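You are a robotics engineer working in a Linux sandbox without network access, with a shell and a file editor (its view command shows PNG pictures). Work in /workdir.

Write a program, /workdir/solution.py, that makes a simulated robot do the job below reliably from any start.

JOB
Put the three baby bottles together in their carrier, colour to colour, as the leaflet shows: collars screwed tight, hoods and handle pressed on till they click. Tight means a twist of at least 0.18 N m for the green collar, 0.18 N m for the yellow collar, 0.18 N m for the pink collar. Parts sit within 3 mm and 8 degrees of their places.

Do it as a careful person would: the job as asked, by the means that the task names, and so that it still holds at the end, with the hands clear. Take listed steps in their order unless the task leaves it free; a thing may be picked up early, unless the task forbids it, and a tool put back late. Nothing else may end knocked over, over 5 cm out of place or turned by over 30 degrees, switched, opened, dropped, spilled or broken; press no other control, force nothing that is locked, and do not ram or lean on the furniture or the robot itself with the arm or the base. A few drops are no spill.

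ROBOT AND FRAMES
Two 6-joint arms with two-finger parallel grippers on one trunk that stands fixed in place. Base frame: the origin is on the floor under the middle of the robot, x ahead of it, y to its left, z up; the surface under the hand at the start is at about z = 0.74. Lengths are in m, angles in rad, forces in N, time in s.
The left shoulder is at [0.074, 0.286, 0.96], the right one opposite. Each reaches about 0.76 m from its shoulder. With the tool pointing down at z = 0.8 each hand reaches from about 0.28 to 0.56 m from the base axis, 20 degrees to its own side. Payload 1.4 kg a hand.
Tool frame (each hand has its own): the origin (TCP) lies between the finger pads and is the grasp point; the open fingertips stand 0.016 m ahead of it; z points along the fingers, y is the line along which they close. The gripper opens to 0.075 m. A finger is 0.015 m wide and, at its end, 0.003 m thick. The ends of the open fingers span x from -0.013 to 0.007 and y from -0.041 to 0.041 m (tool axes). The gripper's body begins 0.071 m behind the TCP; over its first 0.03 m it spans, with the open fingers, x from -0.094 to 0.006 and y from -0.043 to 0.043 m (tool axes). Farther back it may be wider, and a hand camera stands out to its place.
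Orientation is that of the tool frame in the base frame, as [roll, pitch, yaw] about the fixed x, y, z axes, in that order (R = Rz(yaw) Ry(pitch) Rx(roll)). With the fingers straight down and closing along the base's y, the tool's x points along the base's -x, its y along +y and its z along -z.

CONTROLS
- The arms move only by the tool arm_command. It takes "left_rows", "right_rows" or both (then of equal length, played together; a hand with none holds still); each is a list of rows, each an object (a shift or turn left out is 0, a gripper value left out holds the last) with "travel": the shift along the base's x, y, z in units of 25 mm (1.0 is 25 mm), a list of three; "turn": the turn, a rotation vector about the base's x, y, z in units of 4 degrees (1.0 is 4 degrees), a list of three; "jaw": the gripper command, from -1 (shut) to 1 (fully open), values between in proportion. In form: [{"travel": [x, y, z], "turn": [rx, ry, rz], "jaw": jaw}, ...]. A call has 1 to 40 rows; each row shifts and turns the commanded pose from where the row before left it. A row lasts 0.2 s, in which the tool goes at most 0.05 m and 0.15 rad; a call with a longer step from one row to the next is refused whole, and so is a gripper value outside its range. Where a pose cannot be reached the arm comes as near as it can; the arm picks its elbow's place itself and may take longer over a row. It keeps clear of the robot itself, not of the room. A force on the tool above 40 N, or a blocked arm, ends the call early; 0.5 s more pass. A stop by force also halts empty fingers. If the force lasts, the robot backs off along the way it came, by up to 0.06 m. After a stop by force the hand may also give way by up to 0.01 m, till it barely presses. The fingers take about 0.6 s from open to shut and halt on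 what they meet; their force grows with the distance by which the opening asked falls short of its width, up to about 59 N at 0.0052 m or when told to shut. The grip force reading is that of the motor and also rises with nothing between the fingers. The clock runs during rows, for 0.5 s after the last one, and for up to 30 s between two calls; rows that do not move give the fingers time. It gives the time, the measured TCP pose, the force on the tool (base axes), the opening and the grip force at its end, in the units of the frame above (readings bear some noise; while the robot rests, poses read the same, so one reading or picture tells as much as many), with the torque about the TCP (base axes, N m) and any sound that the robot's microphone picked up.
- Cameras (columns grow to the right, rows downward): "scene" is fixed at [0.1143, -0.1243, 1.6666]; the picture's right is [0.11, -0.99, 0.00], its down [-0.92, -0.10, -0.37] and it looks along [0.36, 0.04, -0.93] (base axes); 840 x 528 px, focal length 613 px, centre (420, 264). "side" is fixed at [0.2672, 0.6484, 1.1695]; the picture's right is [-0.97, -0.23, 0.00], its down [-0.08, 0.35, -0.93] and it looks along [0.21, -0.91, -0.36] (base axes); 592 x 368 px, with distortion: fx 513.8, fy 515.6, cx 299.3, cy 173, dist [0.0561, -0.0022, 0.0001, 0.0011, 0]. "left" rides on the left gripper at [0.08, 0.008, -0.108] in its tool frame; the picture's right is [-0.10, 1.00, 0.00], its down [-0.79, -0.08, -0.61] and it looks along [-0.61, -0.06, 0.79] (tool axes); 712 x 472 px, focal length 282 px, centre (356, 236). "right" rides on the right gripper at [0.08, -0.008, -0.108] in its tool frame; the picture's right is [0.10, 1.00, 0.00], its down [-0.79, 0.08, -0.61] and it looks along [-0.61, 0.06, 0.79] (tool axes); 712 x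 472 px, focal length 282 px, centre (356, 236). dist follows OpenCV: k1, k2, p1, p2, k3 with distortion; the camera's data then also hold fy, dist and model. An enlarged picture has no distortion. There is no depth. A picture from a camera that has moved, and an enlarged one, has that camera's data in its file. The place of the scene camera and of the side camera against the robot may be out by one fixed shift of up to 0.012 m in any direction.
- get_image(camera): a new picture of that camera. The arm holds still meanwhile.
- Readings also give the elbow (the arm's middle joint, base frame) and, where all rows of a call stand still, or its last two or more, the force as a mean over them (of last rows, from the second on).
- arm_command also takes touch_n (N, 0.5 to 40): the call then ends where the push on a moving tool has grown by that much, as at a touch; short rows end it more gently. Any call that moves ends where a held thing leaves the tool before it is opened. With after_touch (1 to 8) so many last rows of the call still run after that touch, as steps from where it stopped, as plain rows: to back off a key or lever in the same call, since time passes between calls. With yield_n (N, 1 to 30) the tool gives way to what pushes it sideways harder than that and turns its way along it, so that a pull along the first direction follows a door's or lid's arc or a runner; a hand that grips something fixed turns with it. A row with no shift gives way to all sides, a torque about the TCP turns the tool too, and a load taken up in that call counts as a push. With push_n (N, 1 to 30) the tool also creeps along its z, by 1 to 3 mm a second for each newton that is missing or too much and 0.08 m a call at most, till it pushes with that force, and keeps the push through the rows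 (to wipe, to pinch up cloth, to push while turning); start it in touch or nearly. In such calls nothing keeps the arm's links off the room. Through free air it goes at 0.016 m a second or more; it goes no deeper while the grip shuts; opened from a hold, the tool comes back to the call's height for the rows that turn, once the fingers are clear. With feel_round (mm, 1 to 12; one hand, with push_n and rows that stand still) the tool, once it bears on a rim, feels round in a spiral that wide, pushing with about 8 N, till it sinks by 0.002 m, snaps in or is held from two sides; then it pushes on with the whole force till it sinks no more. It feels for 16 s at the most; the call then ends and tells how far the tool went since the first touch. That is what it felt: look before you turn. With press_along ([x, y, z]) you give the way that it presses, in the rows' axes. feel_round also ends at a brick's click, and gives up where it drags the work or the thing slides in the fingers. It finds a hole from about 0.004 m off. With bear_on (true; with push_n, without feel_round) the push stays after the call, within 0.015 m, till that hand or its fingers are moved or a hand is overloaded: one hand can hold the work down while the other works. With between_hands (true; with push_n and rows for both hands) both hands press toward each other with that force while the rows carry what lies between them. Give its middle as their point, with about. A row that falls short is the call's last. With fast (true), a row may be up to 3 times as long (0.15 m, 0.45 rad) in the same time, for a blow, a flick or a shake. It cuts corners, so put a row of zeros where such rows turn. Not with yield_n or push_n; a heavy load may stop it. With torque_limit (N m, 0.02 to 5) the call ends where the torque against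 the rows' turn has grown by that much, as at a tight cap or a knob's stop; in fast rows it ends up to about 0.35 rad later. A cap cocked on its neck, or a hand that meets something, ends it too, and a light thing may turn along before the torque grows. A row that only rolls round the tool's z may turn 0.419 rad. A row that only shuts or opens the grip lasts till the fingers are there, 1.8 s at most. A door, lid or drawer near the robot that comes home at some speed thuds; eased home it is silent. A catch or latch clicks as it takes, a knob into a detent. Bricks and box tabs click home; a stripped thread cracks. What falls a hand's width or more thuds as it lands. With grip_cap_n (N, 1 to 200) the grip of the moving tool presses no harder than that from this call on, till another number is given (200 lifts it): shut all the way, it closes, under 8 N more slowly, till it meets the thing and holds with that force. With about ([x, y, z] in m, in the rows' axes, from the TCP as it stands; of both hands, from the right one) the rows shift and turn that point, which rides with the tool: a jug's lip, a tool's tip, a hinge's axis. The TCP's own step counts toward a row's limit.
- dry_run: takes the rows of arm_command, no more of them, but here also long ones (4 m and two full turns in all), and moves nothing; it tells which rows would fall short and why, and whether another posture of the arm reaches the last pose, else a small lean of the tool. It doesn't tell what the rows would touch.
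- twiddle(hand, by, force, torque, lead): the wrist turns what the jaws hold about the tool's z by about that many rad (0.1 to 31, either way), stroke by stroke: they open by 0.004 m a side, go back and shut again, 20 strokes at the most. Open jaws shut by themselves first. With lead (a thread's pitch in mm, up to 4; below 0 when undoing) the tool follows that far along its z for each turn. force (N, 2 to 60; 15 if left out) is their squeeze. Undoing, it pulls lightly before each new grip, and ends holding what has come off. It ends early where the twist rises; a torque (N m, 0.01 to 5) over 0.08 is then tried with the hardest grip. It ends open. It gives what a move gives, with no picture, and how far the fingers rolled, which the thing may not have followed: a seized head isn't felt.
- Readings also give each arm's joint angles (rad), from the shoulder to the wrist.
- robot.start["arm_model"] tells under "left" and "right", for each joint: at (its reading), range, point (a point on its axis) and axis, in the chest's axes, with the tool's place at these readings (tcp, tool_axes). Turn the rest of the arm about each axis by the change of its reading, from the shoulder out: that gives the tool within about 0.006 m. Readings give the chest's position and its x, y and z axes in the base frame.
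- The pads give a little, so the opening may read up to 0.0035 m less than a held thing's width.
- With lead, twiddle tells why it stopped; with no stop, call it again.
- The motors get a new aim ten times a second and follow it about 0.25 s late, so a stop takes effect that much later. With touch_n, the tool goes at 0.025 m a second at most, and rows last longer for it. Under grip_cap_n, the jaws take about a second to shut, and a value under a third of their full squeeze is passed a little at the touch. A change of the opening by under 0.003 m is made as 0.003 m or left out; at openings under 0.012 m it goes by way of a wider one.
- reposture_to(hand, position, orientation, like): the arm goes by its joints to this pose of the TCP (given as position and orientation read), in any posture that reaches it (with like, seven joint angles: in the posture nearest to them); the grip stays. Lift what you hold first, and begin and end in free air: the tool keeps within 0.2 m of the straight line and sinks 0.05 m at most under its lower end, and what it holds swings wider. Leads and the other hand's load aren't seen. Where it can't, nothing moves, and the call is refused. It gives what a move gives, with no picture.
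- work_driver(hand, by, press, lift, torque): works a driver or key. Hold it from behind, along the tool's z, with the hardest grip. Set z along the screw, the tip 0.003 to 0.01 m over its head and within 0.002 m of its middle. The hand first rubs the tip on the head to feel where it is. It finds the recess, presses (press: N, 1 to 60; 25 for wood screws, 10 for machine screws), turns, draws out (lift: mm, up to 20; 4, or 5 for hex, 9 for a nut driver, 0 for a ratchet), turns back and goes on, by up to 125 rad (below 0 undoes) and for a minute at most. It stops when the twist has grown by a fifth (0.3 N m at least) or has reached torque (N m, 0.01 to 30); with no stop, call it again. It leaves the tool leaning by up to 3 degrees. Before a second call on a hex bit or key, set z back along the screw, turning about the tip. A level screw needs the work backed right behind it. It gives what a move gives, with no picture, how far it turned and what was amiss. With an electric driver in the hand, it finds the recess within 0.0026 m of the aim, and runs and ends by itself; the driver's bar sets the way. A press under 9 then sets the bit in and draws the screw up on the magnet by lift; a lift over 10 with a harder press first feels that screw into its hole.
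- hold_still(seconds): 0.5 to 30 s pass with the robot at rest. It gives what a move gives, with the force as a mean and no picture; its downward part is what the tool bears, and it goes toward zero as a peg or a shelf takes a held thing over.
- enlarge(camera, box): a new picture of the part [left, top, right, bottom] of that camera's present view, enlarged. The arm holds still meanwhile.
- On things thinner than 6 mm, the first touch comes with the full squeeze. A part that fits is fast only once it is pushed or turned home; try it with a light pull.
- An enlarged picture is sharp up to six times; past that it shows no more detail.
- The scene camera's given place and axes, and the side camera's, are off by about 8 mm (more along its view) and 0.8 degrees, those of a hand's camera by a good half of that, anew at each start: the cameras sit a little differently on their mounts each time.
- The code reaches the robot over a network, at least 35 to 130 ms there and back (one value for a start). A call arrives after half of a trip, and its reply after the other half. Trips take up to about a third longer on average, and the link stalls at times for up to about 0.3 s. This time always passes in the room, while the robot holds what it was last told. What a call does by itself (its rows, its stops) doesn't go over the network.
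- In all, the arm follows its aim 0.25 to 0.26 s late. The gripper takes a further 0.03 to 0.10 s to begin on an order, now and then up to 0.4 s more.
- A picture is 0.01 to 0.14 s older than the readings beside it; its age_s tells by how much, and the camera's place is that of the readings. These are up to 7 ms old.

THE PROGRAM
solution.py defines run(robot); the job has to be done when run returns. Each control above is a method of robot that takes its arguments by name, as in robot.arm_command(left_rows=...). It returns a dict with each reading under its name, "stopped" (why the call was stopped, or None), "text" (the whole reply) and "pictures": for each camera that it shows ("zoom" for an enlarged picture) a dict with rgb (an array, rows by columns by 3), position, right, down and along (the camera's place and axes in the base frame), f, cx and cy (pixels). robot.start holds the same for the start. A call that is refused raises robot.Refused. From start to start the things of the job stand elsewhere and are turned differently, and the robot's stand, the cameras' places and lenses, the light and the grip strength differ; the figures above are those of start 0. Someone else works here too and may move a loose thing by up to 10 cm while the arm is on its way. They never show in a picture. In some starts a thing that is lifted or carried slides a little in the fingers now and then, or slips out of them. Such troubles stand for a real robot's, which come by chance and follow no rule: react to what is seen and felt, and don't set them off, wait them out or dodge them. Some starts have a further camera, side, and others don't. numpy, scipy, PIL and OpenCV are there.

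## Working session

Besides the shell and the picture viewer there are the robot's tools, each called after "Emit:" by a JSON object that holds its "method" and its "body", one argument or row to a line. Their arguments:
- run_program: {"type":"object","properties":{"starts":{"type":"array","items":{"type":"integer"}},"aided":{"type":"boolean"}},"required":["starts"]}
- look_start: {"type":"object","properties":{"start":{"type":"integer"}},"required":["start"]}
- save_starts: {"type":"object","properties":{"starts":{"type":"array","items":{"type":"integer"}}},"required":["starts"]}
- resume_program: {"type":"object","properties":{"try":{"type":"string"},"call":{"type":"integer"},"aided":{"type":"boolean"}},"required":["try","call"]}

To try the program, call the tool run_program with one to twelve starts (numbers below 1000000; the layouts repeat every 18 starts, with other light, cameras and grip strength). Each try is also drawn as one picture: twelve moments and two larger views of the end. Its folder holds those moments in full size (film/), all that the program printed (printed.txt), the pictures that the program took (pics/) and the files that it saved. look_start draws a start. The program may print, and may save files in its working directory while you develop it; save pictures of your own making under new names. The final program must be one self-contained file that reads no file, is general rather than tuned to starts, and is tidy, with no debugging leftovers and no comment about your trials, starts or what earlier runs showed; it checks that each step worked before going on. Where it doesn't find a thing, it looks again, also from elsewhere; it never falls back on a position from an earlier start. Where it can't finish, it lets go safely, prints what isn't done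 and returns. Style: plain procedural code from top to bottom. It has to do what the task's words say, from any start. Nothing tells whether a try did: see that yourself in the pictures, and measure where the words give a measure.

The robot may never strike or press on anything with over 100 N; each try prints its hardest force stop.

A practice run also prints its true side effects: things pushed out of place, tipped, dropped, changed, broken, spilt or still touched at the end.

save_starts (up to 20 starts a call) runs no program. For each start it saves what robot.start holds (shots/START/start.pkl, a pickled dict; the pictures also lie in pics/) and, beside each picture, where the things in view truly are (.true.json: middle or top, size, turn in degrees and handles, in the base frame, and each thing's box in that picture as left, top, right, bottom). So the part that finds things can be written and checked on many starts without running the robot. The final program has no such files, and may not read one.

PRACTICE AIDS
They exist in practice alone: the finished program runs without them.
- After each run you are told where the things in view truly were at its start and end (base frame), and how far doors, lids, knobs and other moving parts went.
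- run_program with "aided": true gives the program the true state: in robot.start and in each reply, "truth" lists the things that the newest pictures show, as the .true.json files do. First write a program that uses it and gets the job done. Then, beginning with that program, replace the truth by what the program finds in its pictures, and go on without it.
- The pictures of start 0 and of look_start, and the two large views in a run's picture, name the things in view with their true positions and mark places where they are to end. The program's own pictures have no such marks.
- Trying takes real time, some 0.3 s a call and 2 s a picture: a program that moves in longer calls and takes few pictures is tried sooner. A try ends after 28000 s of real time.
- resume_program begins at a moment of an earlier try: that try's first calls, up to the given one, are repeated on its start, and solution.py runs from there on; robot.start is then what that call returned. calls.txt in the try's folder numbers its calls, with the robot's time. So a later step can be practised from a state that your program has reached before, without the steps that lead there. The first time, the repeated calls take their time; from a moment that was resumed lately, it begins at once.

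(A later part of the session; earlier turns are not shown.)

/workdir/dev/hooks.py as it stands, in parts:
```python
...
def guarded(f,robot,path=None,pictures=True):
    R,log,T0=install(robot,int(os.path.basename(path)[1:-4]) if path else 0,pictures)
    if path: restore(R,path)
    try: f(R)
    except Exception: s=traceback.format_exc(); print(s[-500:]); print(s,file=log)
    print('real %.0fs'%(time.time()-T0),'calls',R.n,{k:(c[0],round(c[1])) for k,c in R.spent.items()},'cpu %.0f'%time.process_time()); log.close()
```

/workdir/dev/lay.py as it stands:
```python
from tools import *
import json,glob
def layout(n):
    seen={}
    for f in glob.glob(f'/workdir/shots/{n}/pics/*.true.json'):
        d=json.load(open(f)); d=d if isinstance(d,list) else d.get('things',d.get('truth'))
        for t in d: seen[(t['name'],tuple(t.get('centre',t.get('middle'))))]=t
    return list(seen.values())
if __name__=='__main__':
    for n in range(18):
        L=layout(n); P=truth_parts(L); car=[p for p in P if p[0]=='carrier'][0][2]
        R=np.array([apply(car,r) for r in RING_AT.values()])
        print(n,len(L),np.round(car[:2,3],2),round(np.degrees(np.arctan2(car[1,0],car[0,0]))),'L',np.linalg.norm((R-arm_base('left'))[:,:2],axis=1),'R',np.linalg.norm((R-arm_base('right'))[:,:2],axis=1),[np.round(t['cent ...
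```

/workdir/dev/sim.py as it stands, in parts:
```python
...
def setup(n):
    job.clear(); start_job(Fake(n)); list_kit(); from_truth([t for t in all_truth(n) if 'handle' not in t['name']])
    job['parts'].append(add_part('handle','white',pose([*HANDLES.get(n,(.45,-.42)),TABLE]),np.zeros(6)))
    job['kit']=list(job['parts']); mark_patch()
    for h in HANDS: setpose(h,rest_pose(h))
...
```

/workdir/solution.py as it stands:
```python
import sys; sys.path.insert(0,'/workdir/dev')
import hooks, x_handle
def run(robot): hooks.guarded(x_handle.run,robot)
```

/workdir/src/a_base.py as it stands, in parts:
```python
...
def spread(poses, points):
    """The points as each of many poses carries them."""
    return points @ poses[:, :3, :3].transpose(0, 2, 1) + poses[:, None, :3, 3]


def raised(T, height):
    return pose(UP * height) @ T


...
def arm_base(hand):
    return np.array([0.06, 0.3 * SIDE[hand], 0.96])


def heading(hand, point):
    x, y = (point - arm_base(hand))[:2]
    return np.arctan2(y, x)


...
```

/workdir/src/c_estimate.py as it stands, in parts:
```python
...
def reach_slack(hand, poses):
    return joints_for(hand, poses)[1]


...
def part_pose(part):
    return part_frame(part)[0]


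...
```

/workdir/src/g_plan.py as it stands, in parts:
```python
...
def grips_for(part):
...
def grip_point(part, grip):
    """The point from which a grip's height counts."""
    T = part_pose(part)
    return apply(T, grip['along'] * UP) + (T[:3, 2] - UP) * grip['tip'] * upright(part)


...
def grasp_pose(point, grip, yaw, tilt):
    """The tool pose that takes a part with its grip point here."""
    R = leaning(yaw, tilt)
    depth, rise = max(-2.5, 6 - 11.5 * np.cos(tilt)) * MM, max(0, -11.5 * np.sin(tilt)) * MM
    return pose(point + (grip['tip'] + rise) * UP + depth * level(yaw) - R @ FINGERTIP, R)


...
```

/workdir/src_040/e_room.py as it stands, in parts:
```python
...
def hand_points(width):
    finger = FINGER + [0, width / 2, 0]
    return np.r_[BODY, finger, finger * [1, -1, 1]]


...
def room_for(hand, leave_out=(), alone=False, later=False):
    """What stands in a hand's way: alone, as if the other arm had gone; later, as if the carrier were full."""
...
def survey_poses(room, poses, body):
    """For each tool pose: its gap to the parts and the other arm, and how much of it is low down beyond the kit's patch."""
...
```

Emit:
{"method": "run_program", "body": {
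  "starts": [39,45,37],
  "aided": true
}}

```text
start 39: the program ran to its end; ended at 111 s after 81 calls; force stops 0; side effects: none; picture: runs/045_start39/film.png
truly, at the start (base frame, m): bottle carrier middle [0.623, 0.047, 0.753], turned -91.0 degrees; green baby bottle middle [0.514, 0.225, 0.796], turned -10.0 degrees; vent insert middle [0.387, 0.011, 0.749], turned 104.0 degrees; bottle teat middle [0.529, 0.289, 0.758], turned -88.0 degrees; yellow baby bottle middle [0.385, 0.099, 0.796], turned -64.0 degrees; vent insert middle [0.536, -0.037, 0.749], turned -1.0 degrees; bottle teat middle [0.391, -0.088, 0.758], turned 126.0 degrees; pink baby bottle middle [0.73, 0.255, 0.796], turned 29.0 degrees; vent insert middle [0.376, -0.242, 0.749], turned 49.0 degrees; bottle teat middle [0.464, -0.051, 0.758], turned -78.0 degrees; green collar middle [0.493, 0.131, 0.749], turned -9.0 degrees; green hood middle [0.736, -0.076, 0.763], turned -151.0 degrees; yellow collar middle [0.347, 0.234, 0.749], turned 96.0 degrees; yellow hood middle [0.62, -0.163, 0.763], turned -79.0 degrees; pink collar middle [0.521, 0.043, 0.749], turned 142.0 degrees; pink hood middle [0.48, -0.152, 0.763], turned 91.0 degrees
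truly, at the end (base frame, m): bottle carrier middle [0.623, 0.047, 0.753], turned -91.0 degrees; green baby bottle middle [0.514, 0.225, 0.796], turned -10.0 degrees; vent insert middle [0.387, 0.011, 0.749], turned 104.0 degrees; bottle teat middle [0.529, 0.289, 0.758], turned -88.0 degrees; yellow baby bottle middle [0.385, 0.099, 0.796], turned -64.0 degrees; vent insert middle [0.536, -0.037, 0.749], turned -1.0 degrees; bottle teat middle [0.391, -0.088, 0.758], turned 126.0 degrees; pink baby bottle middle [0.73, 0.255, 0.796], turned 29.0 degrees; vent insert middle [0.376, -0.242, 0.749], turned 49.0 degrees; bottle teat middle [0.464, -0.051, 0.758], turned -78.0 degrees; green collar middle [0.493, 0.131, 0.749], turned -9.0 degrees; green hood middle [0.736, -0.076, 0.763], turned -151.0 degrees; yellow collar middle [0.347, 0.234, 0.749], turned 96.0 degrees; yellow hood middle [0.62, -0.163, 0.763], turned -79.0 degrees; pink collar middle [0.521, 0.043, 0.749], turned 142.0 degrees; pink hood middle [0.48, -0.152, 0.763], turned 91.0 degrees
handle loose False clicks 1
real 94s calls 81 {'get_image': (8, 6), 'arm_command': (45, 55), 'enlarge': (28, 20)} cpu 14

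start 45: the program ran to its end; ended at 96 s after 84 calls; force stops 0; side effects: none; picture: runs/045_start45/film.png
truly, at the start (base frame, m): bottle carrier middle [0.577, -0.041, 0.753], turned -89.0 degrees; green baby bottle middle [0.679, -0.091, 0.796], turned 72.0 degrees; vent insert middle [0.691, 0.011, 0.749], turned 72.0 degrees; bottle teat middle [0.471, 0.056, 0.758], turned -146.0 degrees; yellow baby bottle middle [0.348, -0.131, 0.796], turned -104.0 degrees; vent insert middle [0.552, -0.213, 0.749], turned 67.0 degrees; bottle teat middle [0.569, 0.118, 0.758], turned 165.0 degrees; pink baby bottle middle [0.406, 0.171, 0.796], turned 63.0 degrees; vent insert middle [0.326, -0.25, 0.749], turned -136.0 degrees; bottle teat middle [0.384, 0.081, 0.758], turned -65.0 degrees; green collar middle [0.474, -0.117, 0.749], turned -145.0 degrees; green hood middle [0.671, -0.258, 0.763], turned -82.0 degrees; yellow collar middle [0.319, 0.019, 0.749], turned 178.0 degrees; yellow hood middle [0.598, -0.289, 0.763], turned -96.0 degrees; pink collar middle [0.464, -0.02, 0.749], turned -180.0 degrees; pink hood middle [0.437, -0.239, 0.763], turned 92.0 degrees
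truly, at the end (base frame, m): bottle carrier middle [0.577, -0.041, 0.753], turned -89.0 degrees; green baby bottle middle [0.679, -0.091, 0.796], turned 72.0 degrees; vent insert middle [0.691, 0.011, 0.749], turned 72.0 degrees; bottle teat middle [0.471, 0.056, 0.758], turned -146.0 degrees; yellow baby bottle middle [0.348, -0.131, 0.796], turned -104.0 degrees; vent insert middle [0.552, -0.213, 0.749], turned 67.0 degrees; bottle teat middle [0.569, 0.118, 0.758], turned 165.0 degrees; pink baby bottle middle [0.406, 0.171, 0.796], turned 63.0 degrees; vent insert middle [0.326, -0.25, 0.749], turned -136.0 degrees; bottle teat middle [0.384, 0.081, 0.758], turned -65.0 degrees; green collar middle [0.474, -0.117, 0.749], turned -145.0 degrees; green hood middle [0.671, -0.258, 0.763], turned -82.0 degrees; yellow collar middle [0.319, 0.019, 0.749], turned 178.0 degrees; yellow hood middle [0.598, -0.289, 0.763], turned -96.0 degrees; pink collar middle [0.464, -0.02, 0.749], turned -180.0 degrees; pink hood middle [0.437, -0.239, 0.763], turned 92.0 degrees
handle loose False clicks 1
real 85s calls 84 {'get_image': (8, 6), 'arm_command': (50, 49), 'enlarge': (26, 17)} cpu 13

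start 37: the program ran to its end; ended at 99 s after 81 calls; force stops 0; side effects: none; picture: runs/045_start37/film.png
truly, at the start (base frame, m): bottle carrier middle [0.572, -0.084, 0.753], turned -99.0 degrees; green baby bottle middle [0.524, 0.099, 0.796], turned 173.0 degrees; vent insert middle [0.319, 0.154, 0.749], turned -89.0 degrees; bottle teat middle [0.357, -0.099, 0.758], turned -41.0 degrees; yellow baby bottle middle [0.444, 0.123, 0.796], turned 29.0 degrees; vent insert middle [0.351, -0.248, 0.749], turned 83.0 degrees; bottle teat middle [0.457, -0.036, 0.758], turned 23.0 degrees; pink baby bottle middle [0.652, 0.102, 0.796], turned -32.0 degrees; vent insert middle [0.343, -0.18, 0.749], turned -159.0 degrees; bottle teat middle [0.516, -0.269, 0.758], turned 111.0 degrees; green collar middle [0.445, -0.263, 0.749], turned 10.0 degrees; green hood middle [0.463, -0.34, 0.763], turned 61.0 degrees; yellow collar middle [0.357, -0.021, 0.749], turned -168.0 degrees; yellow hood middle [0.607, -0.291, 0.763], turned -66.0 degrees; pink collar middle [0.449, -0.148, 0.749], turned 171.0 degrees; pink hood middle [0.364, -0.348, 0.763], turned 89.0 degrees
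truly, at the end (base frame, m): bottle carrier middle [0.572, -0.084, 0.753], turned -99.0 degrees; green baby bottle middle [0.524, 0.099, 0.796], turned 173.0 degrees; vent insert middle [0.319, 0.154, 0.749], turned -89.0 degrees; bottle teat middle [0.357, -0.099, 0.758], turned -41.0 degrees; yellow baby bottle middle [0.444, 0.123, 0.796], turned 29.0 degrees; vent insert middle [0.351, -0.248, 0.749], turned 83.0 degrees; bottle teat middle [0.457, -0.036, 0.758], turned 23.0 degrees; pink baby bottle middle [0.652, 0.102, 0.796], turned -32.0 degrees; vent insert middle [0.343, -0.18, 0.749], turned -159.0 degrees; bottle teat middle [0.516, -0.269, 0.758], turned 111.0 degrees; green collar middle [0.445, -0.263, 0.749], turned 10.0 degrees; green hood middle [0.463, -0.34, 0.763], turned 61.0 degrees; yellow collar middle [0.357, -0.021, 0.749], turned -168.0 degrees; yellow hood middle [0.607, -0.291, 0.763], turned -66.0 degrees; pink collar middle [0.449, -0.148, 0.749], turned 171.0 degrees; pink hood middle [0.364, -0.348, 0.763], turned 89.0 degrees
handle loose False clicks 1
real 85s calls 81 {'get_image': (8, 5), 'arm_command': (49, 52), 'enlarge': (24, 16)} cpu 13
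```

```bash
cd /workdir; for s in 39 45 37; do echo == $s; grep -E " at white|press |REPLY|lowered|sits| off " runs/045_start$s/log.txt | cut -c1-140; done
```

```text
== 39
35s c32 t35 at white handle right tilt 72 turn -10 miss [ 0.1 -0.4  1.8] 0.89
55s c45 t58   off [-1.5 -0.5  0.4] 0.3 True 0.80 0.00
65s c56 t72   off [-0.1  1.7  2.6] 0.4 True 0.78 0.00
79s c67 t90   off [-0.6  0.1  2.5] 0.2 True 0.79 0.00
82s c70 t92 lowered 3.5 [-1.2, 0.4, 1.8]
84s c73 t94 sits white handle 0.0 1.3 0.1 0.75
88s c75 t99 REPLY None snap []
88s c75 t99   press 19 [ 1.  -0.  -1.2] 1 [ 0.5  0.9  1.3 -0.3 -0.  -0. ]
90s c78 t100 sits white handle 0.1 0.1 0.0 0.78
== 45
31s c29 t31 at white handle right tilt 63 turn -20 miss [ 0.397 -0.19   1.281] 0.81
48s c43 t49   off [-0.4  1.2  2.9] 0.3 True 0.77 0.00
51s c46 t50   off [-0.4  1.   2.6] 0.3 True 0.77 0.00
59s c57 t61   off [-0.8  1.8  4.8] 0.2 True 0.76 0.00
68s c68 t73   off [-0.3  0.3  1.5] 0.4 True 0.78 0.00
72s c71 t76 lowered 1.7 [-0.5, 0.1, 1.2]
74s c74 t77 sits white handle 0.2 1.6 0.1 0.75
79s c78 t85 REPLY None snap []
79s c78 t85   press 19 [-0.1  1.7 -1.1] 1 [ 0.4  0.7  1.4 -0.   0.1  0. ]
81s c81 t86 sits white handle 0.3 0.3 0.0 0.82
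== 37
30s c30 t33 at white handle right tilt 51 turn -10 miss [ 0.7 -0.1  2.7] 0.77
52s c48 t57   off [-1.6  1.1  3.2] 0.2 True 0.82 0.00
62s c59 t70   off [-0.4 -1.3  2.8] 0.2 True 0.79 0.00
68s c65 t76   off [ 0.3 -0.9  4.1] 0.2 True 0.81 0.00
71s c68 t78 lowered 3.3 [1.0, 0.2, 3.0]
74s c71 t80 sits white handle 0.7 0.0 0.2 0.69
79s c75 t88 REPLY None snap []
79s c75 t88   press 19 [-0.2 -1.1 -0.8] 1 [ 0.4  0.6  1.5  0.1 -0.  -0. ]
81s c78 t89 sits white handle 0.4 0.3 0.2 0.73
```

```bash
cd /workdir/dev; cat > /tmp/l2.py <<'EOF'
import sys; sys.path.insert(0,'/workdir/dev')
from sim import *
setup(2)
for p in job['parts']: print(p['name'],part_pose(p)[:2,3].round(3),end='; ')
print(np.degrees(np.arctan2(part_pose(the('carrier'))[1,0],part_pose(the('carrier'))[0,0])))
v=max([p for p in job['parts'] if p['kind']=='vent'],key=lambda p:part_pose(p)[0,3])
for g in grips_for(v):
  for h in HANDS:
    pt=grip_point(v,g); print(h,'r',np.linalg.norm((pt-arm_base(h))[:2]).round(3),'tip',g['tip'])
    room=room_for(h,[p for p in job['parts'] if p['loose'] and p['kind']!='carrier'],True)
    for t in np.arange(45,76,3):
        T=np.array([grasp_pose(pt,g,heading(h,pt)+u*DEG,t*DEG) for u in (0,)])
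        P=spread(T,hand_points(g['open']))
        print('  ',t,'slack',(reach_slack(h,T)*1e3).round(1),(reach_slack(h,raised(T,.03))*1e3).round(1),'gap',(survey_poses(room,T,hand_points(g['open']))[0]*1e3).round(1),'body z',((P[0,:len(BODY),2].min()-TABLE)*1e3).round(1))
EOF
python3 /tmp/l2.py; ls ../shots/2/pics
```

```text
white carrier [ 0.58 -0.01]; green bottle [0.61 0.19]; blue vent [0.72 0.01]; amber teat [0.49 0.22]; yellow bottle [0.38 0.2 ]; blue vent [0.44 0.07]; amber teat [0.52 0.15]; pink bottle [0.69 0.08]; blue vent [ 0.34 -0.12]; amber teat [ 0.43 -0.05]; green collar [ 0.39 -0.25]; green hood [ 0.68 -0.16]; yellow collar [0.37 0.05]; yellow hood [ 0.51 -0.25]; pink collar [ 0.45 -0.18]; pink hood [ 0.33 -0.32]; white handle [ 0.59 -0.15]; -89.99999999999999
left r 0.72 tip 0.006
   45 slack [-35.4] [-36.4] gap [-5.1] body z 18.7
   48 slack [-24.7] [-25.2] gap [-7.] body z 10.7
   51 slack [-14.5] [-14.6] gap [-7.4] body z 2.6
   54 slack [-5.] [-4.6] gap [-8.7] body z -5.4
   57 slack [3.7] [4.7] gap [-13.5] body z -13.5
   60 slack [11.8] [13.4] gap [-21.4] body z -21.4
   63 slack [18.9] [21.2] gap [-29.3] body z -29.3
   66 slack [25.2] [28.2] gap [-37.1] body z -37.1
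   69 slack [30.5] [34.2] gap [-44.8] body z -44.8
   72 slack [34.9] [39.4] gap [-52.3] body z -52.3
   75 slack [38.2] [43.5] gap [-59.7] body z -59.7
right r 0.725 tip 0.006
   45 slack [-40.4] [-41.3] gap [-5.1] body z 18.7
   48 slack [-29.6] [-30.2] gap [-4.3] body z 10.7
   51 slack [-19.5] [-19.6] gap [-7.4] body z 2.6
   54 slack [-10.] [-9.6] gap [-9.] body z -5.4
   57 slack [-4.5] [-4.5] gap [-13.5] body z -13.5
   60 slack [6.8] [8.4] gap [-21.4] body z -21.4
   63 slack [14.] [16.2] gap [-29.3] body z -29.3
   66 slack [20.3] [23.2] gap [-37.1] body z -37.1
   69 slack [25.6] [29.3] gap [-44.8] body z -44.8
   72 slack [30.] [34.4] gap [-52.3] body z -52.3
   75 slack [33.3] [38.5] gap [-59.7] body z -59.7
left r 0.72 tip 0.013800000000000002
   45 slack [-35.5] [-36.9] gap [-0.5] body z 26.5
   48 slack [-24.6] [-25.6] gap [-5.2] body z 18.5
   51 slack [-14.4] [-14.9] gap [-6.9] body z 10.4
   54 slack [-4.8] [-4.8] gap [-8.8] body z 2.4
   57 slack [4.2] [4.7] gap [-8.] body z -5.7
   60 slack [12.3] [13.5] gap [-13.6] body z -13.6
   63 slack [19.7] [21.5] gap [-21.5] body z -21.5
   66 slack [26.1] [28.6] gap [-29.3] body z -29.3
   69 slack [31.7] [34.9] gap [-37.] body z -37.0
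   72 slack [36.2] [40.2] gap [-44.5] body z -44.5
   75 slack [39.7] [44.5] gap [-51.9] body z -51.9
right r 0.725 tip 0.013800000000000002
   45 slack [-40.5] [-41.9] gap [-0.5] body z 26.5
   48 slack [-29.6] [-30.6] gap [-5.1] body z 18.5
   51 slack [-19.4] [-19.9] gap [-5.3] body z 10.4
   54 slack [-9.7] [-9.8] gap [-8.8] body z 2.4
   57 slack [-4.5] [-4.5] gap [-10.] body z -5.7
   60 slack [7.4] [8.5] gap [-13.6] body z -13.6
   63 slack [14.7] [16.5] gap [-21.5] body z -21.5
   66 slack [21.2] [23.7] gap [-29.3] body z -29.3
   69 slack [26.7] [29.9] gap [-37.] body z -37.0
   72 slack [31.3] [35.3] gap [-44.5] body z -44.5
   75 slack [34.8] [39.6] gap [-51.9] body z -51.9
000_left.json
000_left.png
000_left.true.json
000_right.json
000_right.png
000_right.true.json
000_scene.json
000_scene.png
000_scene.true.json
000_side.json
000_side.png
000_side.true.json
```

Emit:
{"method": "look_start", "body": {
  "start": 2
}}

```text
t: 0.0
left_position: [0.3241, 0.5276, 0.9565]
left_orientation: [3.117, 0.008, -3.138]
left_ft_force: [-0.2, -0.1, -0.2]
left_moment: [0.05, -0.02, -0.01]
left_width: 0.075
left_gripper_force: 0.0
left_joint angles: [-0.63, 0.414, 0.0, 1.415, 1.292, 1.585, -0.627]
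left_elbow: [0.162, 0.3739, 1.202]
right_position: [0.2642, -0.459, 0.9935]
right_orientation: [-3.128, -0.002, 3.135]
right_ft_force: [-0.2, -0.5, 0.2]
right_moment: [-0.02, -0.02, -0.03]
right_width: 0.075
right_gripper_force: 0.0
right_joint angles: [-0.564, 0.08, 0.0, 1.688, 1.367, 1.585, -0.557]
right_elbow: [0.0952, -0.322, 1.223]
chest position: [0.0002, 0.0001, 0.9602]
chest axes: [[1.0, 0.0004, 0.0], [-0.0004, 1.0, 0.0], [0.0, 0.0, 1.0]]
pictures: runs/046_start2/pics/000_scene.png, runs/046_start2/pics/000_right.png, runs/046_start2/pics/000_left.png, runs/046_start2/pics/000_side.png
```

View /workdir/runs/046_start2/pics/000_scene.png

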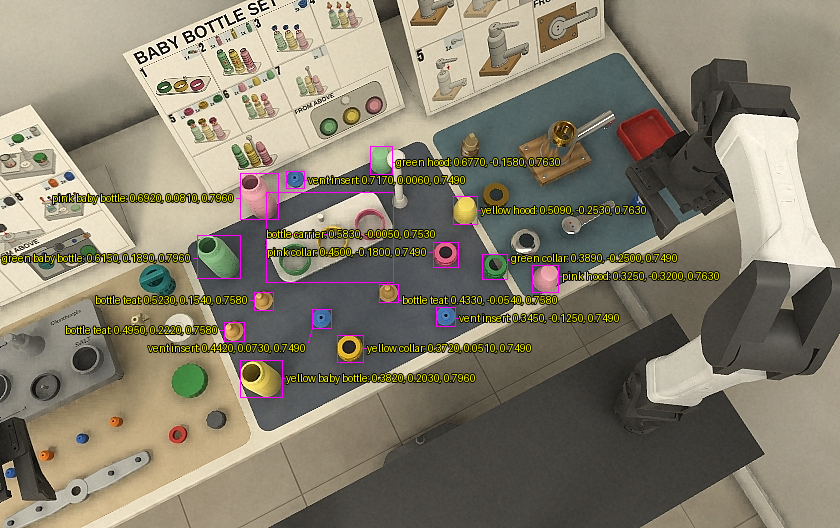

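View /workdir/runs/046_start2/pics/000_side.png

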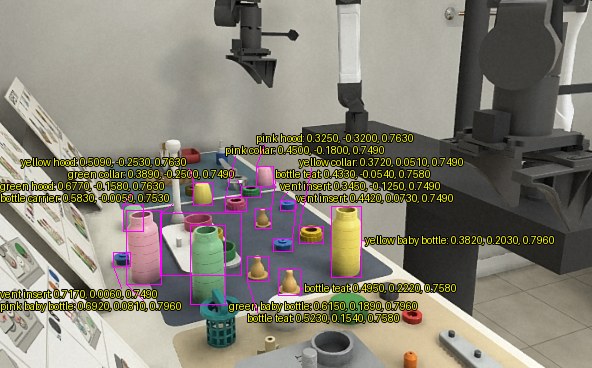

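```bash
cd /workdir; sed -i 's/x_handle/i_steps/g' solution.py; sed -i "s/'cpu %.0f'%time.process_time())/'cpu %.0f'%time.process_time(),'rss',__import__('resource').getrusage(0).ru_maxrss\/\/1000)/; s/'calls',R.n,{k:(c\[0\],round(c\[1\])) for k,c in R.spent.items()},/'calls',R.n,/" dev/hooks.py; tail -2 dev/hooks.py; free -m; rm -rf src_047; cp -r src src_047
```

```text
    except Exception: s=traceback.format_exc(); print(s[-500:]); print(s,file=log)
    print('real %.0fs'%(time.time()-T0),'calls',R.n,'cpu %.0f'%time.process_time(),'rss',__import__('resource').getrusage(0).ru_maxrss//1000); log.close()
               total        used        free      shared  buff/cache   available
Mem:            3984         343        3525          13         356        3641
Swap:              0           0           0
```

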